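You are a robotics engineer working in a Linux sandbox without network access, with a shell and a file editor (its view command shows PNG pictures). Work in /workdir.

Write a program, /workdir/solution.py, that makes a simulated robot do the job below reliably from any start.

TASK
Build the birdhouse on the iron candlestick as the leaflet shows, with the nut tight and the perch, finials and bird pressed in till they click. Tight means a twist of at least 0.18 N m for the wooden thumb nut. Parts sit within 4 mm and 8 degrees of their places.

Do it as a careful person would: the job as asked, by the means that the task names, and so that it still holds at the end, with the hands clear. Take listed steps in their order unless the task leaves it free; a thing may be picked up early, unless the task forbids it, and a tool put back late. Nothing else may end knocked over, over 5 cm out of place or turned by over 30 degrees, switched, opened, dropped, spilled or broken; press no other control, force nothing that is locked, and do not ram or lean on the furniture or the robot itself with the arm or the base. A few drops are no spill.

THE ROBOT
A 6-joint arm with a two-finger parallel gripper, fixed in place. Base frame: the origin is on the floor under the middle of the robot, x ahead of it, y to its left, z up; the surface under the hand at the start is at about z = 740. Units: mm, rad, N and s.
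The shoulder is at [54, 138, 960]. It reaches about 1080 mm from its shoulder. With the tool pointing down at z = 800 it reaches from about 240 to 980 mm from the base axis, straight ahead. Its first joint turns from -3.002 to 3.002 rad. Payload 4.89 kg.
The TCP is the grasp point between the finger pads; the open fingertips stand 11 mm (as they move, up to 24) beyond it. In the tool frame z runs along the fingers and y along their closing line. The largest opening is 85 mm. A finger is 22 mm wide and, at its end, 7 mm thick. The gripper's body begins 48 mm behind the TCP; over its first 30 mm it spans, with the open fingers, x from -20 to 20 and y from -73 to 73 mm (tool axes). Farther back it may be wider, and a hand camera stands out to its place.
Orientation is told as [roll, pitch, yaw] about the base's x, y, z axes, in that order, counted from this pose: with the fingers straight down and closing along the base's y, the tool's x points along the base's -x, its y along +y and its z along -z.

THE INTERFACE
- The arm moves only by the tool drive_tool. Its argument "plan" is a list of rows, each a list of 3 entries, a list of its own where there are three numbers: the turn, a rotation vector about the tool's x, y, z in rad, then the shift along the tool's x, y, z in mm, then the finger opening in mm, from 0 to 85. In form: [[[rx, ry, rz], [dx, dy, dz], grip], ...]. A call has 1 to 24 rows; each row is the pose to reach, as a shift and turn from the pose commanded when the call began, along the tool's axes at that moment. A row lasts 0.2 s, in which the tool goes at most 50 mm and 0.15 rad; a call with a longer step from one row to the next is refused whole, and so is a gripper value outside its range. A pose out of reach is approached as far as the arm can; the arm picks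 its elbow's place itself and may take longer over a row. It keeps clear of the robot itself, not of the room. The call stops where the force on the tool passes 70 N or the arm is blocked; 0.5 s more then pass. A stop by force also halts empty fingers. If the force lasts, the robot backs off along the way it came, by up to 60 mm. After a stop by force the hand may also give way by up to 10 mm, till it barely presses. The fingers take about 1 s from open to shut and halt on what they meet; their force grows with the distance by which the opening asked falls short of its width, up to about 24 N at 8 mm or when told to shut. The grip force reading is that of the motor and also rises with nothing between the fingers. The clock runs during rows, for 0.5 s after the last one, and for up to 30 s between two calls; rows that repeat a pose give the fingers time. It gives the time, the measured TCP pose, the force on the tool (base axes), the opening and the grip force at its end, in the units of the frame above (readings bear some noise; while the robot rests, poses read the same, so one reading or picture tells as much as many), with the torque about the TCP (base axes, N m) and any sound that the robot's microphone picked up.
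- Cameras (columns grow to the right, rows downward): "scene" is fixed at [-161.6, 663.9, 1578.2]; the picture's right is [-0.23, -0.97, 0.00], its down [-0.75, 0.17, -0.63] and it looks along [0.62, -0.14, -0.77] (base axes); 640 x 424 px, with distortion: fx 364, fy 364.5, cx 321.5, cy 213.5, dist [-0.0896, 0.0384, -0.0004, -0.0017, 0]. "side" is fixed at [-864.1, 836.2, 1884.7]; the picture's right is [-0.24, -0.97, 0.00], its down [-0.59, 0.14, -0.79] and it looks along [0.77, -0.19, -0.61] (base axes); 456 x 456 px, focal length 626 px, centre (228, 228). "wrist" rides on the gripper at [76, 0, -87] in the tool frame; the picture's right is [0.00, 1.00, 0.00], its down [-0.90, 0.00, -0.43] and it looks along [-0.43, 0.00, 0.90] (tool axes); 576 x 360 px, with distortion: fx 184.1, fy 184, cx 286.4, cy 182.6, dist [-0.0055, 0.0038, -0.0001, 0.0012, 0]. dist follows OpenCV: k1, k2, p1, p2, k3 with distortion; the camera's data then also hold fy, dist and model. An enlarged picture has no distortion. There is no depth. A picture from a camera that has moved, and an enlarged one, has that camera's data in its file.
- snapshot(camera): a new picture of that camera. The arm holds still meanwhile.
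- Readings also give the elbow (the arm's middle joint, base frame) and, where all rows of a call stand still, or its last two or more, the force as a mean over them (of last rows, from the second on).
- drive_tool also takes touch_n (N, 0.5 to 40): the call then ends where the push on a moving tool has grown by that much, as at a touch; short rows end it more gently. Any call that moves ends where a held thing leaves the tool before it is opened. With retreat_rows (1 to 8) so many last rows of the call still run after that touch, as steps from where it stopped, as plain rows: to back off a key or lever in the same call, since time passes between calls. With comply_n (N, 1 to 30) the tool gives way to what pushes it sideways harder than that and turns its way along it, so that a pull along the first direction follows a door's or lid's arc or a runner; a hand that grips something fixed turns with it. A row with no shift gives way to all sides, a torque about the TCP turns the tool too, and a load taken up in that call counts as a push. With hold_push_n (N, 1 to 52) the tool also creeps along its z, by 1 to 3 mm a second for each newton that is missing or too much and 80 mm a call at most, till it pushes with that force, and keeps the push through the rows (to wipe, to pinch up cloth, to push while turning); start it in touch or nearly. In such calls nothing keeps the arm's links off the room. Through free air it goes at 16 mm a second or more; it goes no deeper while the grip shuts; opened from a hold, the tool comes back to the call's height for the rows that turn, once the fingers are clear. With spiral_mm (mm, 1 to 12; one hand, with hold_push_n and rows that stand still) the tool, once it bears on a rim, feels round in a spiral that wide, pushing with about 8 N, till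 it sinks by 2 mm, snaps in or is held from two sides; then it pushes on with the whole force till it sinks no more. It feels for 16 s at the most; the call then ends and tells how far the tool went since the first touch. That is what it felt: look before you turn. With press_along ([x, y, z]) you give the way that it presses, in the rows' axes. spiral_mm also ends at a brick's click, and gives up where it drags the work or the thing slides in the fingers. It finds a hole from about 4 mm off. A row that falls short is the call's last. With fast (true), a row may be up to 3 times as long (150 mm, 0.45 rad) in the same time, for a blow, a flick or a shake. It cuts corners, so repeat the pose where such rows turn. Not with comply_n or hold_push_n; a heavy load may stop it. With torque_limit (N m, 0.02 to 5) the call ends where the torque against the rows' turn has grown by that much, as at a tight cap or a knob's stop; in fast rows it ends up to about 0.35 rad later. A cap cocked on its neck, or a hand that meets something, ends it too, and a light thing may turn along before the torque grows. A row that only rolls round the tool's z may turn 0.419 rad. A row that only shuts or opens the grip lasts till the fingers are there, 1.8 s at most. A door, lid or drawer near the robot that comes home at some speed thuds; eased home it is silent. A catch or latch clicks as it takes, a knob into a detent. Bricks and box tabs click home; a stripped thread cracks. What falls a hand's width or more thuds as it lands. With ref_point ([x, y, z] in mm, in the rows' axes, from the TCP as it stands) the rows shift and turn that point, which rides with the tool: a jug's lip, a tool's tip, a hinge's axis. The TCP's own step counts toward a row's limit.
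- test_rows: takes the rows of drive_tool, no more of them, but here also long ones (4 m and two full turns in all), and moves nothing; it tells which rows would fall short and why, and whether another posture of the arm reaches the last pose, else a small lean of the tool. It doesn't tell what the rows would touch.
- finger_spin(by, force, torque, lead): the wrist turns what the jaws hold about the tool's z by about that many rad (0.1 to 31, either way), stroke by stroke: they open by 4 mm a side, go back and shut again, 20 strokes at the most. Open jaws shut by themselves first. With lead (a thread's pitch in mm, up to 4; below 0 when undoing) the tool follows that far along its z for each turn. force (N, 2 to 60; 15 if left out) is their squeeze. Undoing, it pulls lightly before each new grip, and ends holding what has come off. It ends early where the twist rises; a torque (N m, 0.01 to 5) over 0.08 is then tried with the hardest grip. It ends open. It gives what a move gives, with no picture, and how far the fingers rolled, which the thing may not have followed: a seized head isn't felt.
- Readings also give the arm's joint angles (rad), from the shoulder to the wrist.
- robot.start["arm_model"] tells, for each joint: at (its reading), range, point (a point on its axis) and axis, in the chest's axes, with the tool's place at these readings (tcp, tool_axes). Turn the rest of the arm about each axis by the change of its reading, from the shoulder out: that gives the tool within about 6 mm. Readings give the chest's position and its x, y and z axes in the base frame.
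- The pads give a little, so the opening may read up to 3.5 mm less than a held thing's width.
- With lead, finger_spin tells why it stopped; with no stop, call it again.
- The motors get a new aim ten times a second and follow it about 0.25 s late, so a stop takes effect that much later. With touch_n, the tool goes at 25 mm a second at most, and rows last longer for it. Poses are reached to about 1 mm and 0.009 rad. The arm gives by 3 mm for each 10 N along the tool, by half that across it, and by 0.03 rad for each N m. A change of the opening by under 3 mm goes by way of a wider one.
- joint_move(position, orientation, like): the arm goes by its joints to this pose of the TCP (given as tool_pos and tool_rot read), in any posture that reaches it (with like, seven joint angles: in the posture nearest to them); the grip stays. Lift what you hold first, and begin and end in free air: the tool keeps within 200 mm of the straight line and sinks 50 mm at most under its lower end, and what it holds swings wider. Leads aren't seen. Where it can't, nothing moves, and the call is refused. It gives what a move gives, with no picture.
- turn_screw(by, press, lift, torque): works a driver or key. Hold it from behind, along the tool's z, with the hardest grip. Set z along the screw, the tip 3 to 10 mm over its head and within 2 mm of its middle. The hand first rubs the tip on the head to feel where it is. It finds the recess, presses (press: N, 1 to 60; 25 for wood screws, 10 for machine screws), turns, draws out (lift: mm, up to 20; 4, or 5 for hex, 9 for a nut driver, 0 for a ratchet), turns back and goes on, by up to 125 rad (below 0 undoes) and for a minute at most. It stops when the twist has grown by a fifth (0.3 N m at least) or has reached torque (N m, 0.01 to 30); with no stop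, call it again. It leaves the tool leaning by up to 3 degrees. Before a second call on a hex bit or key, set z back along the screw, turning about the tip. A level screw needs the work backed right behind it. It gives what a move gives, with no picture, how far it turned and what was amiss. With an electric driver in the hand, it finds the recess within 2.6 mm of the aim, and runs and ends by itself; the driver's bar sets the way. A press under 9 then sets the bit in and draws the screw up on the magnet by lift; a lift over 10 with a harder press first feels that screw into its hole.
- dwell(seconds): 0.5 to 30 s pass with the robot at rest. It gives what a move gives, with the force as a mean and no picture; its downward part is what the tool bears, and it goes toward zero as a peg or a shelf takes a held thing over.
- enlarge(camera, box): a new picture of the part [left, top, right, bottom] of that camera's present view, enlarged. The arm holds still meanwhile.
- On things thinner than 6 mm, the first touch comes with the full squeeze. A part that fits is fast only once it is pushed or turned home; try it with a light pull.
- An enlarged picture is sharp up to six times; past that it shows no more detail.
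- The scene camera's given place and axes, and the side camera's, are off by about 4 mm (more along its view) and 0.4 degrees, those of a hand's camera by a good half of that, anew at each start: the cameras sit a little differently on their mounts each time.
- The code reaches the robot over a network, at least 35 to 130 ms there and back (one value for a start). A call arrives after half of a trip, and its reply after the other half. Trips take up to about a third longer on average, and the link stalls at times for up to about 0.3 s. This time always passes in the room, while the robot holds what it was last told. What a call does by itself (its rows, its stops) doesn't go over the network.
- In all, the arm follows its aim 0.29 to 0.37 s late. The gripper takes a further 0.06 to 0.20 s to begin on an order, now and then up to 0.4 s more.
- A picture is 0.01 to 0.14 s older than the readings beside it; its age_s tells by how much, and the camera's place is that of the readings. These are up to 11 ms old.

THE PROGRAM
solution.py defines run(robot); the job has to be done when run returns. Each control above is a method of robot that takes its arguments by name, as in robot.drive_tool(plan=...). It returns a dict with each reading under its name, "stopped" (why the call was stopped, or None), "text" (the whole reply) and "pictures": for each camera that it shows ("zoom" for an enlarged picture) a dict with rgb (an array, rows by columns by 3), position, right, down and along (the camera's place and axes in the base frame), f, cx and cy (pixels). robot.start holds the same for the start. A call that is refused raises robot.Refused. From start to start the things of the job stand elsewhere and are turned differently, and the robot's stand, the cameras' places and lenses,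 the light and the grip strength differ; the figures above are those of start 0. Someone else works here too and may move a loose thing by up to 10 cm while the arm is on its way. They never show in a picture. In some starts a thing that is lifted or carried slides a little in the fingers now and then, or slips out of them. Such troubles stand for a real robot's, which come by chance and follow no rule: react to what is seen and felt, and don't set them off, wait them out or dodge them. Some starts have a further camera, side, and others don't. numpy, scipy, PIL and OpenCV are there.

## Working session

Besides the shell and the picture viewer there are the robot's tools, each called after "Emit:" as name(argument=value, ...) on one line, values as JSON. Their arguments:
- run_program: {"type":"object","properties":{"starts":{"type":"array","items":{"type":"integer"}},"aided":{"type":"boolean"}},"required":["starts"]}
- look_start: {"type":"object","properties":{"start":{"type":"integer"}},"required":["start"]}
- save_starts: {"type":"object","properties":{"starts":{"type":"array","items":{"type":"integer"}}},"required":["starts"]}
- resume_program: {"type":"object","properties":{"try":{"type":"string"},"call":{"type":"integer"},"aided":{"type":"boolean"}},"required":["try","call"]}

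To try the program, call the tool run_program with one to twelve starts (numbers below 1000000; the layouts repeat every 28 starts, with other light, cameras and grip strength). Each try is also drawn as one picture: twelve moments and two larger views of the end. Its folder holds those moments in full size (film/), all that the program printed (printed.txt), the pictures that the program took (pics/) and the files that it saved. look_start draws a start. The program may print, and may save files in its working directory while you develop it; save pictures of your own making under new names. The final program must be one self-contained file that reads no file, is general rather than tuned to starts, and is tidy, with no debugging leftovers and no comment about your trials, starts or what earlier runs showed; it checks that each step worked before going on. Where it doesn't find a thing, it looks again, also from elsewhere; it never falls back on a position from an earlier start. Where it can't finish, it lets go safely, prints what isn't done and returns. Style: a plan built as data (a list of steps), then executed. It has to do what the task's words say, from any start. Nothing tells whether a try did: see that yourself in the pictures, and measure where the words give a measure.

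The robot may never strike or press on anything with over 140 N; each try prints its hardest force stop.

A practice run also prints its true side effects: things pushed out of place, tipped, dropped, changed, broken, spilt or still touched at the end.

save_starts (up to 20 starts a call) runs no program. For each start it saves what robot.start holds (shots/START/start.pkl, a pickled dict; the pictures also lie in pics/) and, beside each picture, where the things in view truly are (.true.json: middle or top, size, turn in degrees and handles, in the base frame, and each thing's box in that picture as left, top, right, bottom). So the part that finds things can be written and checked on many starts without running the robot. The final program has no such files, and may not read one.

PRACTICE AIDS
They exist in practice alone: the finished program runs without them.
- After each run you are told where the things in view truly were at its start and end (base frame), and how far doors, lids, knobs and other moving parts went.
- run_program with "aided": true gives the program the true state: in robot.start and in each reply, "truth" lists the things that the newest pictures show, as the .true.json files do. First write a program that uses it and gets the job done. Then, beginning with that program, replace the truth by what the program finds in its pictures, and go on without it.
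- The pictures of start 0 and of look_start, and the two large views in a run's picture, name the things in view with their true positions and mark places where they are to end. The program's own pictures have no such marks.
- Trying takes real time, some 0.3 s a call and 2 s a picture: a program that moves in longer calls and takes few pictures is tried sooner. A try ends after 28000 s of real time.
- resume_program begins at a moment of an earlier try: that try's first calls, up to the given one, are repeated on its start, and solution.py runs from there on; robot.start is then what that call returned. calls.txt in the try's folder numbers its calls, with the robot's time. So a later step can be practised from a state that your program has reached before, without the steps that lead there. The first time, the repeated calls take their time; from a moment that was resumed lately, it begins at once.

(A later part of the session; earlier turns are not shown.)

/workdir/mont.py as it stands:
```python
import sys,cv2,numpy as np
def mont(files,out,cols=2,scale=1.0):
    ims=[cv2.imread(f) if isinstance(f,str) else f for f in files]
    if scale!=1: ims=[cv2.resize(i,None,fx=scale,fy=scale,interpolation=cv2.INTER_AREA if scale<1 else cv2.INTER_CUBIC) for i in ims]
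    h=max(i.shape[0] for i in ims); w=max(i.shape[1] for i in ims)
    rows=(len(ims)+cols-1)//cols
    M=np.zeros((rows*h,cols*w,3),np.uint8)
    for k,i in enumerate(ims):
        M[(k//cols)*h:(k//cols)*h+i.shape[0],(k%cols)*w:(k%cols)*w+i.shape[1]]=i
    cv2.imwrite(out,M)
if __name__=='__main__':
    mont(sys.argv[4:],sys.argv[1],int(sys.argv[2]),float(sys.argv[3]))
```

```bash
cd /workdir && ls && wc -l src/*.py dev/*.py && cat src/a_geometry.py
```

```text
dev
mk.sh
mont.py
pics
runs
shots
solution.py
src
start0
  180 src/a_geometry.py
  148 src/b_kit.py
  149 src/c_vision.py
   83 src/d_arm.py
   32 dev/dims.py
   38 dev/e1.py
   30 dev/e2.py
   29 dev/e3.py
   29 dev/e4.py
   14 dev/e5.py
   20 dev/e6.py
   22 dev/e7.py
   13 dev/h.py
  116 dev/harness.py
   86 dev/lib0.py
    9 dev/off.py
   21 dev/r1.py
   27 dev/t1.py
   14 dev/t2.py
   35 dev/t3.py
   31 dev/t4.py
    7 dev/truths.py
  133 dev/vis0.py
 1266 total
"""Builds the birdhouse on the iron candlestick, as its leaflet shows.

Lengths are in mm and forces in N. Angles are in degrees, except for joint angles and rotation vectors.
"""
import functools
import itertools
import math
from dataclasses import dataclass

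import cv2
import numpy as np
from scipy.optimize import least_squares
from scipy.spatial import ConvexHull
from scipy.spatial.transform import Rotation


class Trouble(Exception):
    """A step did not work."""


# ---------------------------------------------------------------- poses and shapes

class Pose:
    """A rigid placement. pose @ pose composes; pose @ points places the points."""

    def __init__(self, p=(0, 0, 0), R=np.eye(3)):
        self.p, self.R = np.array(p, float), np.array(R, float)

    def __matmul__(self, other):
        if isinstance(other, Pose):
            return Pose(self.R @ other.p + self.p, self.R @ other.R)
        return np.asarray(other, float) @ self.R.T + self.p

    def inverse(self):
        return Pose(-self.R.T @ self.p, self.R.T)

    def moved(self, shift):
        return Pose(self.p + shift, self.R)

    def rotvec(self):
        return Rotation.from_matrix(self.R).as_rotvec()

    def angle(self):
        return math.degrees(np.linalg.norm(self.rotvec()))

    def yaw(self):
        return math.degrees(math.atan2(self.R[1, 0], self.R[0, 0]))

    def towards(self, other, share):
        step = self.inverse() @ other
        return self @ twist(np.r_[step.p, step.rotvec()] * share)


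def twist(x):
    return Pose(x[:3], Rotation.from_rotvec(x[3:]).as_matrix())


def turn(axis, degrees):
    return Pose(R=Rotation.from_euler(axis, degrees, degrees=True).as_matrix())


def at(x=0.0, y=0.0, z=0.0, yaw=0.0):
    return Pose((x, y, z), turn("z", yaw).R)


X, Y, Z = np.eye(3)
DOWN = Pose(R=np.diag([-1.0, 1.0, -1.0]))


def box(x0, x1, y0, y1, z0, z1):
    return np.array(list(itertools.product((x0, x1), (y0, y1), (z0, z1))), float)


def plate(outline, y0, y1):
    """An (x, z) outline, drawn out along y."""
    return np.array([(x, y, z) for x, z in outline for y in (y0, y1)], float)


def lathe(*profile, sides=20):
    """A (radius, z) profile, turned round z."""
    a = np.arange(sides) * 2 * np.pi / sides
    return np.concatenate([np.c_[r * np.cos(a), r * np.sin(a), np.full(sides, z)] for r, z in profile])


def egg(x, z, length, width, height, pitch=0.0):
    ball = lathe(*[(math.sin(u), math.cos(u)) for u in np.linspace(0.1, np.pi - 0.1, 10)], sides=16)
    return at(x, 0, z) @ turn("y", -pitch) @ (ball[:, [2, 0, 1]] * [length, width, height])


def slot(x, y, length, width):
    """The rim of a slot in the plane z = 0, with that plane's normal."""
    corners = [(-1, -1), (1, -1), (1, 1), (-1, 1)]
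    return np.array([(x + i * length / 2, y + j * width / 2, 0) for i, j in corners]), Z


def bore(pose, radius):
    """The rim of a round hole in the xy plane of a pose, with that plane's normal."""
    return pose @ lathe((radius, 0)), pose.R[:, 2]


class Shape:
    """A union of convex solids, with the rims of its holes and points along all its edges."""

    def __init__(self, solids, rims=(), colour=None, step=2.5):
        self.solids, self.colour, self.planes, edges = solids, colour, [], []
        for points in solids:
            hull = ConvexHull(points)
            normal, corner = hull.equations[:, :3], hull.simplices
            self.planes.append(np.unique(hull.equations.round(5), axis=0))
            i, k = np.nonzero(hull.neighbors > np.arange(len(normal))[:, None])
            j = hull.neighbors[i, k]
            rows = np.c_[points[corner[i, (k + 1) % 3]], points[corner[i, (k + 2) % 3]], normal[i], normal[j]]
            edges.append(rows[(normal[i] * normal[j]).sum(1) < 0.99999])
        edges += [np.c_[loop, np.roll(loop, -1, 0), np.tile(n, (len(loop), 2))] for loop, n in rims]
        start, end, left, right = np.split(np.concatenate(edges), 4, axis=1)
        length = np.linalg.norm(end - start, axis=1)
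        count = np.maximum(1, np.round(length / step)).astype(int)
        e = np.repeat(np.arange(len(count)), count)
        along = (np.arange(len(e)) - np.repeat(np.cumsum(count) - count, count) + 0.5) / count[e]
        self.points = start[e] + along[:, None] * (end - start)[e]
        self.tangent = ((end - start) / length[:, None])[e]
        self.weight = np.minimum(1, (length / count)[e] / step)
        self.left, self.right = left[e], right[e]
        bend = (self.left * self.right).sum(1)
        self.sharp = (bend < 0.8) | (bend > 0.999999)
        self.corners = np.concatenate(solids)
        self.low, self.high = self.corners.min(0), self.corners.max(0)
        self.middle, self.radius = (self.low + self.high) / 2, np.linalg.norm(self.high - self.low) / 2

    def hides(self, points, eye, margin):
        """Which points lie behind this shape, grown by the margin, as seen from the eye."""
        hidden = np.zeros(len(points), bool)
        ray = points - eye
        aside = np.linalg.norm(np.cross(ray, self.middle - eye), axis=1)
        near = np.nonzero(aside < (self.radius + 3) * np.linalg.norm(ray, axis=1))[0]
        for planes in self.planes if len(near) else ():
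            a = points[near] @ planes[:, :3].T + planes[:, 3] - margin
            b = planes[:, :3] @ eye + planes[:, 3] - margin
            cut = a / np.where(a == b, 1e-9, a - b)
            enter = np.where((a > 0) & (b <= 0), cut, 0).max(1)
            leave = np.where((a <= 0) & (b > 0), cut, 1).min(1)
            hidden[near] |= (enter < leave) & ~((a > 0) & (b > 0)).any(1)
        return hidden

    def outline(self, eye):
        """The edge points that show from the eye."""
        ray = eye - self.points
        a, b = (ray * self.left).sum(1) > 0, (ray * self.right).sum(1) > 0
        shown = np.nonzero((a != b) | (self.sharp & a & b))[0]
        return shown[~self.hides(self.points[shown], eye, -0.15)]

    def distance(self, points, far):
        """How near the nearest of the points is, up to far."""
        points = points[((points > self.low - far) & (points < self.high + far)).all(1)]
        if not len(points):
            return far
        return min(far, *((points @ planes[:, :3].T + planes[:, 3]).max(1).min() for planes in self.planes))


@dataclass(eq=False)
class Thing:
    name: str
    shape: Shape
    pose: Pose

    def middle(self):
        return self.pose @ self.shape.middle

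    def corners(self):
        return self.pose @ self.shape.corners

    def gap(self, other, far):
        """The room between two things, up to far."""
        if np.linalg.norm(self.middle() - other.middle()) > self.shape.radius + other.shape.radius + far:
            return far
        relative = self.pose.inverse() @ other.pose
        return min(self.shape.distance(relative @ other.shape.points, far),
                   other.shape.distance(relative.inverse() @ self.shape.points, far))
```

```bash
cd /workdir && cat src/b_kit.py
```

```text
# ---------------------------------------------------------------- the kit

GABLE_Y, WALL_X, PICKET_Y, PICKET_XS = 42.0, 40.0, -94.0, (19.0, -19.0, 41.0, -41.0, 63.0, -63.0)
PERCH_Z, PEAK_Z, RIDGE_Z, FINIAL_Y = 41.0, 122.0, 92.0, 50.0
SEAT_Z, STUD_Z = 86.7, 95.0
PEG = lathe((4, 0), (4, -11), sides=12)


def gable(*rims):
    """Origin: the middle of the lower edge. The cleats that guide the walls are on the +y side."""
    cleats = [plate([(x + s * 3.5, 1), (x + s * 11.5, 1), (x + s * 11.5, 61.6), (x + s * 6.5, 61.6),
                     (x + s * 3.5, 56)], 6.01, 11) for x in (-WALL_X, WALL_X) for s in (-1, 1)]
    board = plate([(-52, 0), (52, 0), (52, 70), (0, PEAK_Z), (-52, 70)], -6, 6)
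    return Shape([board, box(-25, 25, -6, 6, -11, -0.01), *cleats], rims, "red")


CANDLESTICK = Shape([box(-62, 62, -62, 62, 0, 8.7), lathe((46, 8.71), (46, 14), (12, 30), sides=32),
                     lathe((36, 68), (36, 74.7), sides=32), box(-10.9, 10.9, -10.9, 10.9, 74.71, 84.1),
                     lathe((4, 84.11), (4, STUD_Z), sides=12)], colour="black")
FLOOR = Shape([box(-76, 76, -104.5, 60.5, -12, 0), box(-20, 20, -71.5, -55, 0.01, 15)],
              [slot(0, 0, 24.8, 24.8), slot(0, GABLE_Y, 53.5, 15), slot(0, -GABLE_Y, 53.5, 15),
               *[slot(x, PICKET_Y, 17.4, 9.1) for x in PICKET_XS]], "green")
NUT = Shape([lathe((17, 0), (17, 15.4), (15, 18), sides=32)], colour="brown")
BACK_GABLE = gable()
FRONT_GABLE = gable(bore(at(0, -6, 74.7) @ turn("x", 90), 15), bore(at(0, 6, 74.7) @ turn("x", -90), 15),
                    bore(at(0, -6, PERCH_Z) @ turn("x", 90), 6))
WALL = Shape([box(-35.3, 35.3, -3, 3, 0, 77)], colour="red")
PICKET = Shape([plate([(-7, 0), (7, 0), (7, 43), (0, 52), (-7, 43)], -3, 3)], colour="white")
ROOF = Shape([box(-9.55, 9.55, -64, 64, 68, RIDGE_Z),
              *[plate([(s * 0.01, 65.6), (s * 65.6, 0), (s * 69.4, 3.8), (s * 3.8, 69.4)], -64, 64) for s in (-1, 1)]],
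             [bore(at(0, y, RIDGE_Z), 5.8) for y in (-FINIAL_Y, 0, FINIAL_Y)], "grey")
FINIAL = Shape([lathe((8.1, 0.01), (8.1, 3.7), (5, 6.6)), lathe((5, 6.61), (8.5, 11.8), (8.5, 21.6), (2.8, 28.4)),
                lathe((2.8, 28.41), (0.65, 34.5)), PEG], colour="white")
PERCH = Shape([lathe((6.6, 0.01), (6.6, 2.6), (5, 5.3)), lathe((5, 5.31), (5, 28.6)),
               lathe((5, 28.61), (8, 30), (8, 36.4), (4.5, 39.6), (1, 40)), PEG], colour="pine")
BIRD = Shape([egg(1.7, 20.8, 20, 11.5, 11.5, 14.3), egg(15.9, 33.6, 8, 8, 8), egg(-20.5, 24.1, 13.5, 4, 3.6, -19.5),
              at(0, 0, 33.6) @ turn("y", 90) @ lathe((2.2, 24.1), (0.2, 30.3), sides=8),
              lathe((6.8, 0.01), (6.8, 3)), lathe((2.5, 3.01), (2.5, 12), sides=12), PEG], colour="blue")


def block(length, width, height):
    return Shape([box(-length / 2, length / 2, -width / 2, width / 2, 0, height)])


# What stands together on the table: (name, shape, pose), the thing that carries the others first.
GROUPS = {
    "floor": [("floor", FLOOR, at(z=12))],
    "candlestick": [("candlestick", CANDLESTICK, at())],
    "nut": [("nut", NUT, at())],
    "roof": [("roof", ROOF, at())],
    "gable rack": [("gable rack", block(270, 60, 19.5), at()), ("front gable", FRONT_GABLE, at(72, 0, 19.6)),
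                   ("back gable", BACK_GABLE, at(-72, 0, 19.6))],
    "wall rack": [("wall rack", block(210, 48, 20), at()), ("wall 1", WALL, at(-54, 0, 6)),
                  ("wall 2", WALL, at(54, 0, 6))],
    "picket rack": [("picket rack", block(90, 150, 17.5), at()),
                    *[(f"picket {i + 1}", PICKET, at(x, y, 6.5))
                      for i, (y, x) in enumerate(itertools.product((-50, 0, 50), (-24, 24)))]],
    "tray": [("tray", block(90, 138, 22), at()), ("perch", PERCH, at(-24, -40, 22)),
             ("finial 1", FINIAL, at(24, -40, 22)), ("finial 2", FINIAL, at(-24, 40, 22)),
             ("bird", BIRD, at(24, 40, 22, 90))],
}


# ---------------------------------------------------------------- the robot's build

SHOULDER = np.array([60.0, 0.0, 960.0])
UPPER_ARM, FOREARM, WRIST_SIDE, WRIST_OUT, WRIST_TO_TCP = 425.0, 392.0, 134.0, 100.0, 242.0
ROLL_LIMIT = 2.98
CAMERA_MOUNT = at(75.6, 0, -87.5) @ turn("y", -25.5) @ turn("z", 90)


def fingertip(opening):
    """How far the fingertips stand beyond the TCP."""
    return math.sqrt(57.15 ** 2 - (opening / 2 - 5.6) ** 2) - 32.9


def pads(opening):
    tip = fingertip(opening)
    half = [(11, tip - 37.5), (11, tip - 4), (9.8, tip - 1.2), (7, tip)]
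    outline = [(s * x, z) for x, z in half for s in (-1, 1)]
    return [plate(outline, s * opening / 2, s * (opening / 2 + 6.6)) for s in (-1, 1)]


@functools.cache
def hand_shape(opening):
    """The gripper and its camera in the tool frame."""
    def link(half_width, side, *joints, radius=6.5):
        return np.array([(x, side * (y + radius * math.cos(a)), z + radius * math.sin(a)) for y, z in joints
                         for a in np.arange(8) * np.pi / 4 for x in (-half_width, half_width)])

    inner, tip = opening / 2, fingertip(opening)
    swing = math.asin((inner - 5.6) / 57.15) - 0.70
    knuckle = (30.6 + 31.8 * math.cos(swing + 0.13), -83.4 - 31.8 * math.sin(swing + 0.13))
    solids = [lathe((38, -78), (42, -150), (42, -200), sides=12), box(-20, 20, -38, 38, -78, -62),
              box(-56, -38, -17, 17, -135, -70), CAMERA_MOUNT @ box(-19, 19, -19, 19, -32, -8), *pads(opening)]
    for side in (-1, 1):
        solids += [link(7.5, side, (inner + 6.5, tip - 30), (inner + 7.8, tip - 45), (inner + 25.7, tip - 51)),
                   link(19.5, side, (inner + 7.8, tip - 45), (12.7, -77)),
                   link(13.5, side, (inner + 25.7, tip - 51), knuckle, (30.6, -83.4))]
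    return Shape(solids, step=4)


def hand_at(tool, opening):
    return Thing("hand", hand_shape(round(min(85, max(1, opening)))), tool)


def joints_for(tool):
    """The six joint angles for a tool pose, and how much farther the arm could stretch."""
    axis = tool.R[:, 2]
    wrist = tool.p - WRIST_TO_TCP * axis - SHOULDER
    pan = math.atan2(wrist[1], wrist[0]) - math.asin(WRIST_SIDE / max(WRIST_SIDE, math.hypot(*wrist[:2])))
    out, side = np.array([math.cos(pan), math.sin(pan), 0]), np.array([-math.sin(pan), math.cos(pan), 0])
    link = np.cross(axis, side)
    bend = math.atan2(np.linalg.norm(link), axis @ side)
    link /= np.linalg.norm(link) + 1e-12
    x, z = (wrist - WRIST_OUT * link) @ out, (wrist - WRIST_OUT * link)[2]
    elbow = math.acos(np.clip((x * x + z * z - UPPER_ARM ** 2 - FOREARM ** 2) / (2 * UPPER_ARM * FOREARM), -1, 1))
    lift = math.atan2(x, z) - math.atan2(FOREARM * math.sin(elbow), UPPER_ARM + FOREARM * math.cos(elbow))
    pitch = lift + elbow + math.atan2(link[2], link @ out)
    roll = math.atan2(link @ tool.R[:, 1], -link @ tool.R[:, 0])
    return np.array([pan, lift, elbow, pitch, bend, roll]), UPPER_ARM + FOREARM - math.hypot(x, z)


def arm_at(joints):
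    """The tool pose for six joint angles, and points along the wrist and the forearm."""
    pan, lift, elbow, pitch, bend, roll = joints
    out, side = np.array([math.cos(pan), math.sin(pan), 0]), np.array([-math.sin(pan), math.cos(pan), 0])
    fore = math.sin(lift + elbow) * out + math.cos(lift + elbow) * Z
    end = SHOULDER + UPPER_ARM * (math.sin(lift) * out + math.cos(lift) * Z) + FOREARM * fore
    link = math.cos(pitch - lift - elbow) * out + math.sin(pitch - lift - elbow) * Z
    wrist = end + WRIST_SIDE * side + WRIST_OUT * link
    axis = math.cos(bend) * side + math.sin(bend) * np.cross(side, link)
    x = -math.cos(roll) * link - math.sin(roll) * np.cross(axis, link)
    points = [wrist, wrist - WRIST_OUT * link, end + WRIST_SIDE / 2 * side, *[end - d * fore for d in (0, 80, 160, 240)]]
    return Pose(wrist + WRIST_TO_TCP * axis, np.c_[x, np.cross(axis, x), axis]), np.array(points)


def reachable(tool, spare=3.0):
    joints, slack = joints_for(tool)
    return slack >= spare and abs(joints[5]) < ROLL_LIMIT and 0.35 < joints[4] < np.pi - 0.35


def polar(point):
    """Radius and bearing of a point about the arm's base."""
    x, y = np.asarray(point)[:2] - SHOULDER[:2]
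    return math.hypot(x, y), math.degrees(math.atan2(y, x))
```

```bash
cd /workdir && cat src/c_vision.py src/d_arm.py
```

```text
# ---------------------------------------------------------------- seeing

class View:
    """An undistorted picture with its camera's pose, and the hand as it stood."""

    def __init__(self, rgb, focal, centre, camera, hand):
        self.rgb, self.focal, self.centre, self.camera, self.hand = rgb, focal, np.array(centre), camera, hand
        self.smooth = cv2.GaussianBlur(rgb.astype(np.float32), (0, 0), 0.7)

    def pixels(self, local):
        return local[..., :2] / np.maximum(local[..., 2:], 1) * self.focal + self.centre

    def project(self, points):
        return self.pixels(self.camera.inverse() @ points)

    def contains(self, pixels):
        return ((pixels > 2) & (pixels < np.array(self.rgb.shape[1::-1]) - 3)).all(-1)

    def shown(self, thing, others):
        """The edge points of a thing that lie in the picture with nothing before them."""
        index = thing.shape.outline(thing.pose.inverse() @ self.camera.p)
        local = self.camera.inverse() @ thing.pose @ thing.shape.points[index]
        index = index[self.contains(self.pixels(local)) & (local[:, 2] > 20)]
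        for other in (self.hand, *others):
            if other.name != thing.name and len(index):
                back = other.pose.inverse()
                points = back @ thing.pose @ thing.shape.points[index]
                index = index[~other.shape.hides(points, back @ self.camera.p, 1 if other is self.hand else -0.8)]
        return index


def sample(image, pixels):
    pixels = pixels.astype(np.float32)
    return cv2.remap(image, pixels[..., 0], pixels[..., 1], cv2.INTER_LINEAR, borderMode=cv2.BORDER_REPLICATE)


class Edges:
    """The edge points of some things that show in a view, paired with edges of the picture."""

    def __init__(self, view, things, others):
        picks = [(thing, view.shown(thing, others)) for thing in things]
        self.view = view
        self.points = np.concatenate([t.pose @ t.shape.points[i] for t, i in picks])
        self.tangent = np.concatenate([t.shape.tangent[i] @ t.pose.R.T for t, i in picks])
        self.length = np.concatenate([t.shape.weight[i] for t, i in picks])

    def place(self, motion):
        """Projects the points after a motion of the things."""
        view = self.view
        to_camera = view.camera.inverse() @ motion
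        local = to_camera @ self.points
        self.pixels, self.scale = view.pixels(local), view.focal / local[:, 2]
        along = view.pixels(local + self.tangent @ to_camera.R.T) - self.pixels
        size = np.linalg.norm(along, axis=1) + 1e-9
        self.along = along / size[:, None]
        self.normal = self.along[:, ::-1] * [-1, 1]
        self.expected = self.length * np.minimum(1, size / self.scale)

    def pair(self, motion, reach):
        """Finds the likeliest edge of the picture across each point, within about reach."""
        self.place(motion)
        span = int(max(3, reach * np.median(self.scale))) + 2
        steps = np.arange(-span, span + 1)
        grid = self.pixels[:, None] + steps[None, :, None] * self.normal[:, None]
        profile = sum(sample(self.view.smooth, grid + k * self.along[:, None]) for k in (-2, 0, 2)) / 3
        slope = np.linalg.norm(profile[:, 2:] - profile[:, :-2], axis=2)
        before, middle, after = slope[:, :-2], slope[:, 1:-1], slope[:, 2:]
        strength = middle * ((middle >= before) & (middle > after))
        offset = steps[2:-2] + np.clip((before - after) / np.minimum(before - 2 * middle + after, -1e-6), -1, 1) / 2
        merit = strength ** 2.5 / (strength ** 2 + 64) * np.exp(-2 * (offset / span) ** 2)
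        best = np.arange(len(merit)), merit.argmax(1)
        self.found = self.pixels + offset[best][:, None] * self.normal
        self.weight = self.expected * strength[best] ** 2 / (strength[best] ** 2 + 25)

    def misfit(self, motion, frame):
        """How far each point lies from its edge in pixels, and how that changes with a twist in the frame."""
        to_camera = self.view.camera.inverse()
        points = motion @ self.points
        local = to_camera @ points
        error = ((self.view.pixels(local) - self.found) * self.normal).sum(1)
        pull = np.c_[self.normal, -(self.normal * local[:, :2]).sum(1) / local[:, 2]] * self.scale[:, None]
        pull = pull @ (to_camera @ frame).R
        return error, np.c_[pull, np.cross(frame.inverse() @ points, pull)]


ON_TABLE = (20, 20, 0.3, 0.1, 0.1, 10)
ANYWHERE = (10, 10, 5, 3, 3, 5)


def fit(things, views, others, frame, spread, reach):
    """Moves things as one body till their edges lie on those in the views.

    The spread is the doubt about their pose along and about the axes of the frame. Returns the motion and the
    share of the edges that the pictures bear out.
    """
    edges = [e for e in (Edges(view, things, [*others, *things]) for view in views) if len(e.points) > 5]
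    stiffness = np.r_[spread[:3], np.radians(spread[3:])] ** -2.0
    x, motion = np.zeros(6), Pose()
    if not edges:
        return motion, 0.0
    for width in [*np.geomspace(reach, 0.7, 3 + round(2.5 * math.log(reach / 0.7))), 0.7]:
        for e in edges:
            e.pair(motion, width)
        for _ in range(3):
            matrix, vector = np.diag(stiffness), -stiffness * x
            for e in edges:
                error, jacobian = e.misfit(motion, frame)
                soft = np.maximum(0.6, width * e.scale / 4)
                weighted = jacobian.T * (e.weight / (1 + (error / soft) ** 2) ** 2 / (2 * soft) ** 2)
                matrix, vector = matrix + weighted @ jacobian, vector - weighted @ error
            x += np.linalg.solve(matrix, vector)
            motion = frame @ twist(x) @ frame.inverse()
    borne = sum(e.weight[abs(e.misfit(motion, frame)[0]) < np.maximum(1, 0.5 * e.scale)].sum() for e in edges)
    return motion, borne / sum(e.expected.sum() for e in edges)


def calibrate(thing, views, finger_view, fingers):
    """Corrects the views for the true seat of the hand's camera. Returns that correction and the thing's pose.

    The views show the thing with the hand turned about. The finger view shows the finger pads.
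    """
    def sighting(target, view, spread, reach):
        motion, _ = fit([target], [view], [], target.pose, spread, reach)
        rough = Thing(target.name, target.shape, motion @ target.pose)
        motion, quality = fit([rough], [view], [], rough.pose, (3, 3, 3, 2, 2, 2), 1.5)
        return [(view, target, view.project(motion @ rough.corners()))] if quality > 0.5 else []

    def misfit(x):
        errors = [x / ([5] * 3 + [0.01] * 3 + [20] * 3 + [0.002, 0.002, 0.2])]
        for view, target, pixels in seen:
            pose = target.pose @ twist(x[6:]) if target is thing else target.pose
            error = view.pixels((view.camera @ twist(x[:6])).inverse() @ pose @ target.shape.corners) - pixels
            errors.append(error.ravel() * 4 / math.sqrt(len(error)))
        return np.concatenate(errors)

    thing, correction = Thing(thing.name, thing.shape, thing.pose), Pose()
    for spread, reach, with_fingers in ((10, 10, 5, 0.6, 0.6, 3), 14, False), ((2, 2, 2, 0.3, 0.3, 1), 2.5, True):
        seen = [s for view in views for s in sighting(thing, view, spread, reach)]
        if len(seen) < 3:
            raise Trouble("the hand's camera could not be calibrated")
        if with_fingers:
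            seen += sighting(fingers, finger_view, spread, reach)
        x = least_squares(misfit, np.zeros(12), loss="soft_l1", x_scale="jac").x
        thing.pose, correction = thing.pose @ twist(x[6:]), correction @ twist(x[:6])
        for view in (*views, finger_view):
            view.camera = view.camera @ twist(x[:6])
    return correction, thing.pose


# ---------------------------------------------------------------- moving

class Arm:
    """The robot's controls, in poses of the base frame."""

    def __init__(self, robot):
        self.robot, self.mount, self.grip = robot, CAMERA_MOUNT, 85.0
        self.read(robot.start)
        self.aim = self.tool

    def read(self, reply):
        self.reply = reply
        self.tool = Pose(reply["tool_pos"], Rotation.from_euler("xyz", reply["tool_rot"]).as_matrix() @ DOWN.R)
        self.opening, self.force = reply["grip_width"], np.array(reply["force"])

    def follow(self, waypoints, stride=45.0, **options):
        """Goes straight from one pose to the next. Returns why it was stopped, if it was."""
        poses = [self.aim]
        for goal in waypoints:
            start = poses[-1]
            step = start.inverse() @ goal
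            count = max(1, math.ceil(np.linalg.norm(step.p) / stride), math.ceil(step.angle() / min(7, stride / 4)))
            poses += [start.towards(goal, (k + 1) / count) for k in range(count)]
        poses = poses[1:]
        while poses:
            steps = [self.aim.inverse() @ pose for pose in poses[:24]]
            steps = list(itertools.takewhile(lambda s: s.angle() < 110, steps))
            goal, poses = poses[len(steps) - 1], poses[len(steps):]
            plan = [[s.rotvec().tolist(), s.p.tolist(), self.grip] for s in steps]
            self.read(self.robot.drive_tool(plan=plan, **options))
            strayed = np.linalg.norm(self.tool.p - goal.p) > 5 or {"comply_n", "hold_push_n"} & set(options)
            self.aim = self.tool if strayed or self.reply["stopped"] else goal.towards(self.tool, 0.35)
            if self.reply["stopped"]:
                return self.reply["stopped"]
        return None

    def set_grip(self, opening):
        self.grip = float(opening)
        self.read(self.robot.drive_tool(plan=[[[0, 0, 0], [0, 0, 0], self.grip]]))

    def rest(self, seconds=0.5):
        self.read(self.robot.dwell(seconds=seconds))

    def look(self, points, margin=12.0):
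        """An enlarged picture from the hand's camera that takes in the points."""
        wide = self.robot.start["pictures"]["wrist"]
        camera, size = self.tool @ self.mount, np.array(wide["rgb"].shape[1::-1], float)
        local = camera.inverse() @ points
        depth = np.maximum(local[:, 2:], 30)
        pixels = local[:, :2] / depth * wide["f"] + [wide["cx"], wide["cy"]]
        low, high = (pixels - margin * wide["f"] / depth).min(0), (pixels + margin * wide["f"] / depth).max(0)
        half = size / 2 * np.clip(((high - low) / size).max(), 1 / 6, 1)
        centre = np.clip((low + high) / 2, half, size - half)
        return self.enlarge(np.r_[centre - half, centre + half])

    def enlarge(self, corners):
        picture = self.robot.enlarge(camera="wrist", box=[float(c) for c in corners])["pictures"]["zoom"]
        return View(picture["rgb"], picture["f"], (picture["cx"] - 0.5, picture["cy"] - 0.5),
                    self.tool @ self.mount, hand_at(self.tool, self.opening))


def outward(point):
    return turn("z", polar(point)[1]) @ X


def rise(pose, height):
    """Poses that go up to a height, drawn in as far as the arm's reach demands."""
    path = []
    while pose.p[2] < height - 0.1:
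        pose = pose.moved(Z * min(25, height - pose.p[2]))
        while joints_for(pose)[1] < 4 and polar(pose.p)[0] > 400:
            pose = pose.moved(-2 * outward(pose.p))
        path.append(pose)
    return path


def swing(start, goal):
    """Poses from start to goal with the joints turning evenly, so that the wrist stays within its range."""
    a, b = joints_for(start)[0], joints_for(goal)[0]
    count = math.ceil(max(abs(b - a).max() / 0.11, np.linalg.norm(goal.p - start.p) / 40, 1))
    return [arm_at(a + (b - a) * k / count)[0] for k in range(1, count)] + [goal]
```

```bash
cd /workdir && cat dev/harness.py dev/off.py dev/truths.py; cat dev/e7.py
```

```text
# ---- dev harness
import pickle as _pk, os as _os, time as _time
np.set_printoptions(precision=2, suppress=True, linewidth=170)
Pose.__repr__ = lambda s: f"<{s.p} {Rotation.from_matrix(s.R).as_euler('xyz', degrees=True)}>"
_N = [0]
def overlay(view, things, others=(), s=1.5, colour=(0, 255, 255)):
    im = cv2.resize(view.rgb[..., ::-1], None, fx=s, fy=s, interpolation=cv2.INTER_CUBIC)
    for t in things:
        for uv in view.project(t.pose @ t.shape.points[view.shown(t, [*others, *things])]):
            cv2.circle(im, tuple(np.round(((uv + .5) * s - .5) * 16).astype(int)), 14, colour, -1, cv2.LINE_AA, 4)
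    return im
def show(view, things, others=(), tag=''):
    _N[0] += 1
    cv2.imwrite(f'v{_N[0]:03d}_{tag.replace(" ", "_")}.jpg', overlay(view, things, others), [1, 88])
def say(arm, tag=''):
    r = arm.reply
    extra = {k: v for k, v in r.items() if k not in ('stopped', 'time_s', 'tool_pos', 'tool_rot', 'force', 'torque', 'grip_width', 'gripper_force', 'joint angles', 'elbow', 'chest position', 'chest axes', 'text', 'pictures', 'truth', 'arm_model') and not k.startswith(('joints allow', 'stopped in'))}
    print(tag, '| t', r['time_s'], arm.tool @ DOWN.inverse(), 'F', arm.force, 'T', r.get('torque'), 'w', arm.opening, 'gf', r.get('gripper_force'), 'stop', (r['stopped'] or '')[:75], extra or '')
def scene_view(arm, point, size=250, cam='scene'):
    c = arm.robot.start['pictures'][cam] if cam in arm.robot.start['pictures'] else None
    U, _, V = np.linalg.svd(np.array([c['right'], c['down'], c['along']], float).T); P = Pose(c['position'], U @ V)
    l = P.inverse() @ np.asarray(point, float); uv = l[:2] / l[2]
    if 'dist' in c: r2 = uv @ uv; uv = uv * (1 + c['dist'][0] * r2 + c['dist'][1] * r2 * r2)
    uv = uv * c['f'] + [c['cx'], c['cy']]; wh = np.array(c['rgb'].shape[1::-1], float); h = wh / 2 * min(1, max(1 / 6, size * c['f'] / l[2] / wh[1]))
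    uv = np.clip(uv, h, wh - h)
    p = arm.robot.enlarge(camera=cam, box=[float(v) for v in np.r_[uv - h, uv + h]])['pictures']['zoom']
    U, _, V = np.linalg.svd(np.array([p['right'], p['down'], p['along']], float).T)
    return View(p['rgb'], p['f'], (p['cx'] - .5, p['cy'] - .5), Pose(p['position'], U @ V), Thing('none', NUT, at()))
def seeds(start):
    """group poses from the saved truth of a layout"""
    import json, glob
    T = {}
    for f in glob.glob(f'/workdir/shots/{start % 28}/pics/*.true.json'):
        for t in json.load(open(f))['things']: T[(t['name'], tuple(t['centre']))] = t
    T = list(T.values()); z = 740.4
    def all_(n): return [t for t in T if n in t['name']]
    def P(t): return at(*t['centre'][:2], z, t['yaw'])
    def mean(ts): return at(*np.mean([t['centre'][:2] for t in ts], 0), z, ts[0]['yaw'])
    G = {'floor': P(all_('floor')[0]) @ at(0, 22), 'candlestick': P(all_('candle')[0]), 'nut': P(all_('nut')[0]), 'roof': P(all_('roof')[0]),
         'gable rack': mean(all_('gable')) @ at(0, -2.5), 'wall rack': mean(all_('wall')), 'picket rack': mean(all_('picket'))}
    if all_('perch'): G['tray'] = P(all_('perch')[0]) @ at(24, 40)
    return {n: Thing(n, s, G[g] @ p) for g in G for n, s, p in GROUPS[g]}
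class Lab:
    """scratch bench for experiments"""
    def __init__(s, robot, start, state=None):
        if state: robot.start['pictures'] = _pk.load(open(f'/workdir/shots/{start % 28}/start.pkl', 'rb'))['pictures']
        s.a = Arm(robot); s.W = seeds(start); s.held = None
        if state:
            st = _pk.load(open(state, 'rb'))
            for n, (p, R) in st['W'].items(): s.W[n].pose = Pose(p, R)
            s.a.mount = Pose(*st['mount']); s.a.aim = Pose(*st['aim']); s.a.grip = st['grip']
            if st['held']: s.held = s.W[st['held']]; s.inhand = Pose(*st['inhand'])
    def save(s, name):
        t = lambda P: (P.p, P.R)
        _pk.dump(dict(W={n: t(x.pose) for n, x in s.W.items()}, mount=t(s.a.mount), aim=t(s.a.aim), grip=s.a.grip, held=s.held and s.held.name, inhand=s.held and t(s.inhand)), open(name + '.pkl', 'wb'))
        print('SAVED', name, 'at t', s.a.reply['time_s'])
    def all(s):
        if s.held: s.held.pose = s.a.tool @ s.inhand
        return list(s.W.values())
    def travel(s, goal, h=1000, stride=45):
        a = s.a; up = rise(a.aim, h); dn = rise(goal, h)[::-1] + [goal]
        if not reachable(goal, 0): print('UNREACHABLE', joints_for(goal))
        if a.follow(up + swing((up or [a.aim])[-1], dn[0]) + dn[1:], stride): say(a, 'STOP'); return True
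    def camera_at(s, point, dist, yaw, tilt, off=10, side=0):
        R = turn('z', yaw) @ turn('y', tilt) @ DOWN
        return R.moved(np.array(point) - R @ (CAMERA_MOUNT @ turn('x', off) @ turn('y', side) @ (Z * dist)))
    def calibrate(s):
        a = s.a; f = s.W['floor']; az = polar(f.middle())[1]; views = []
        for yaw, tilt, side in ((-70, 0, -20), (0, -28, 0), (0, 0, 25), (70, 0, 20)):
            s.travel(s.camera_at(f.middle(), 270, az + yaw, tilt, 10, side), 960); a.rest(); views.append(a.look(f.corners(), 20))
        t = Thing('hand', Shape(pads(85.2)), a.tool); pv = a.look(t.corners(), 8)
        cal, f.pose = calibrate(f, views, pv, t); a.mount = a.mount @ cal; print('cal', cal, f.pose)
    def locate(s, names, spread=ON_TABLE, reach=5, view=None, frame=None, tag=None):
        T = [s.W[n] for n in names]; O = s.all()
        v = view or s.a.look(np.concatenate([t.corners() for t in T]))
        m, q = fit(T, [v], O, frame or T[0].pose, spread, reach); old = T[0].pose
        for t in T: t.pose = m @ t.pose
        print('locate', names[0], old.inverse() @ T[0].pose, 'q %.2f' % q); show(v, T, O, tag or names[0]); return v
    def hold(s, name): s.held = s.W[name]; s.inhand = s.a.tool.inverse() @ s.held.pose
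    def inspect(s, spread=(3, 1, 3, 1, 5, 1), reach=4):
        s.all(); old = s.inhand; v = s.locate([s.held.name], spread, reach, frame=s.a.tool @ at(z=15), tag='held'); s.hold(s.held.name); print('   in hand', s.inhand); return v
    def side(s, point, size=200, things=()):
        for cam in ('scene',): show(scene_view(s.a, point, size, cam), things, s.all(), 'scene')
    def pick(s, name, g, group, opening, lift, spread=ON_TABLE, own=None, h=1000):
        a = s.a; t = s.W[name]; G = t.pose @ g
        s.travel((rise(G, G.p[2] + 80) or [G])[-1], h); a.set_grip(opening); v = s.locate(group, spread, 9)
        if own: s.locate([name], own, 2)
        G = t.pose @ g; a.follow(rise(G, G.p[2] + 50)[::-1] + [G], 20); a.set_grip(0); say(a, 'closed'); s.hold(name)
        a.follow([G.moved(Z * lift)], 6); say(a, 'lifted')
    def put(s, local, base, house, depth, release, h=1020, touch=6, hover=20, spread=(3, .3, 3, .5, 4, .5), finish=None):
        a = s.a; B = s.W[base]; t = s.held
        def T(up): return B.pose @ local @ at(z=up) @ s.inhand.inverse()
        if s.travel(T(depth + hover), h, 30): return
        a.rest(); s.inspect(spread); s.locate(house, (2, 2, .5, .3, .3, 2), 3, tag='house'); s.save(t.name.replace(' ', '') + '_hover')
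        a.follow([T(depth + 4)], 10); a.follow([T(-3)], 2, touch_n=touch); say(a, 'down')
        err = lambda: (B.pose @ local).inverse() @ a.tool @ s.inhand
        print('   off', err())
        if finish: finish(err)
        s.all(); s.held = None; a.set_grip(release); say(a, 'open'); a.follow([a.aim @ at(z=-70)], 20); a.rest()
        s.locate([t.name], (2, 2, 2, 3, 3, 3), 3); print('   vs place', (B.pose @ local).inverse() @ t.pose); s.side(t.middle())
        s.save(t.name.replace(' ', ''))
def choose(part, target, grasps):
    def cost(g): return sum(10 * (not reachable(P @ g, 0)) + abs(joints_for(P @ g)[0][5]) for P in (part, target))
    return min(grasps, key=cost)
def pinch(point, width, yaw=0, tilt=0, lean=0):
    return at(*point, yaw) @ turn('x', lean) @ turn('y', tilt) @ DOWN @ at(z=-fingertip(width))
def best_roll(options): return min(options, key=lambda T: abs(joints_for(T)[0][5]) + 10 * (not reachable(T, 0)))
def which(robot):
    """layout number, from the truth of an aided run"""
    c = [t for t in robot.start['truth'] if 'candle' in t['name'] or 'roof' in t['name'] or 'floor' in t['name']][0]
    n = 'candlestick' if 'candle' in c['name'] else 'roof' if 'roof' in c['name'] else 'floor'
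    return min(range(14), key=lambda s: np.linalg.norm(seeds(s)[n].middle()[:2] - c['centre'][:2]) + abs(seeds(s)[n].pose.yaw() - c['yaw']))
def dump(out, name='views.pkl'):
    _pk.dump({k: [(v.rgb, v.focal, v.centre, (v.camera.p, v.camera.R), (v.hand.pose.p, v.hand.pose.R)) for v in vs] for k, vs in out.items()}, open(name, 'wb'))
import glob,sys,pickle
sys.path.insert(0,'/workdir')
for f in sorted(glob.glob('/workdir/src/*.py'))+['/workdir/dev/harness.py']: exec(compile(open(f).read(),f,'exec'))
from mont import mont
def load(path):
    D=pickle.load(open(path,'rb'))
    return {k:[View(r,f,c,Pose(*cam),hand_at(Pose(*h),85)) for r,f,c,cam,h in vs] for k,vs in D.items()}
def old(p):
    T=Pose(*p['tool']); return View(p['rgb'],p['f'],(p['cx']-.5,p['cy']-.5),T@CAMERA_MOUNT,hand_at(T,p['w']))
import json,glob,numpy as np
def things(s):
    seen={}
    for f in glob.glob(f'/workdir/shots/{s}/pics/*.true.json'):
        for t in json.load(open(f))['things']:
            seen[(t['name'],tuple(t['centre']))]=t
    return list(seen.values())
def run(robot):
    S=which(robot); L=Lab(robot,S); a=L.a; W=L.W
    c=robot.start['pictures']['scene']; p=np.array(c['position']); al=np.array(c['along']); az=polar(p+al*(740-p[2])/al[2])[1]
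    L.travel(L.camera_at(SHOULDER*[1,1,0]+turn('z',az)@[780,0,740],600,az,-20,15),1100); a.rest()
    dump({'tiles':[a.enlarge([x,y,x+192,y+120]) for y in(0,120) for x in(0,192,384)]})
    L.calibrate(); L.save('cal')
    rack=['gable rack','front gable','back gable']; R=W['gable rack']
    for n,d,light in(('front gable',7,False),('back gable',13,True)):
        t=W[n]
        for lean in range(0,50):
            gs=[pinch((0,0,PEAK_Z),12,y,0,lean*(1 if y==0 else -1))@at(z=(d-6*math.tan(math.radians(lean)))*math.cos(math.radians(lean))+12*math.sin(math.radians(lean))*0) for y in(0,180)]
            gs=[at(z=-d/2)@at(0,0,PEAK_Z)@turn('x',lean)@at(z=-(d/2*math.cos(math.radians(lean))-6*math.sin(math.radians(lean))),yaw=y)@DOWN@at(z=-fingertip(13)) for y in(0,180)]
            g=min(gs,key=lambda g:abs(joints_for(t.pose@g)[0][5]))
            if reachable((t.pose@g).moved(Z*14)): break
        G=t.pose@g; w=12*math.cos(math.radians(lean))+d*math.sin(math.radians(lean)); print(n,'lean',lean,'w',w)
        a.grip=40; L.travel(rise(G,G.p[2]+70)[-1],1000); a.rest(); L.locate(rack,ON_TABLE,6); L.locate([n],(1,1,.3,2,.3,1),2)
        G=t.pose@g; a.follow(rise(G,G.p[2]+50)[::-1]+[G],15); a.set_grip(w-1.5 if light else 0); say(a,'closed'); L.hold(n); L.side(t.middle(),220)
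        a.follow([G.moved(Z*14)],4); a.rest(); say(a,'lifted'); L.side(t.middle(),220); L.inspect((3,3,3,10,4,2),8)
        if not light:
            a.rest(4); say(a,'wait'); L.inspect((3,3,3,10,4,2),4); a.follow([G],3,touch_n=4); say(a,'back'); L.all(); L.held=None; a.set_grip(40); a.follow(rise(G,G.p[2]+50),15)
        else:
            a.follow(rise(a.aim,a.aim.p[2]+30),5); a.set_grip(0); a.rest(); say(a,'firm'); L.side(t.middle(),220); L.inspect((3,3,3,15,4,2),15)
```

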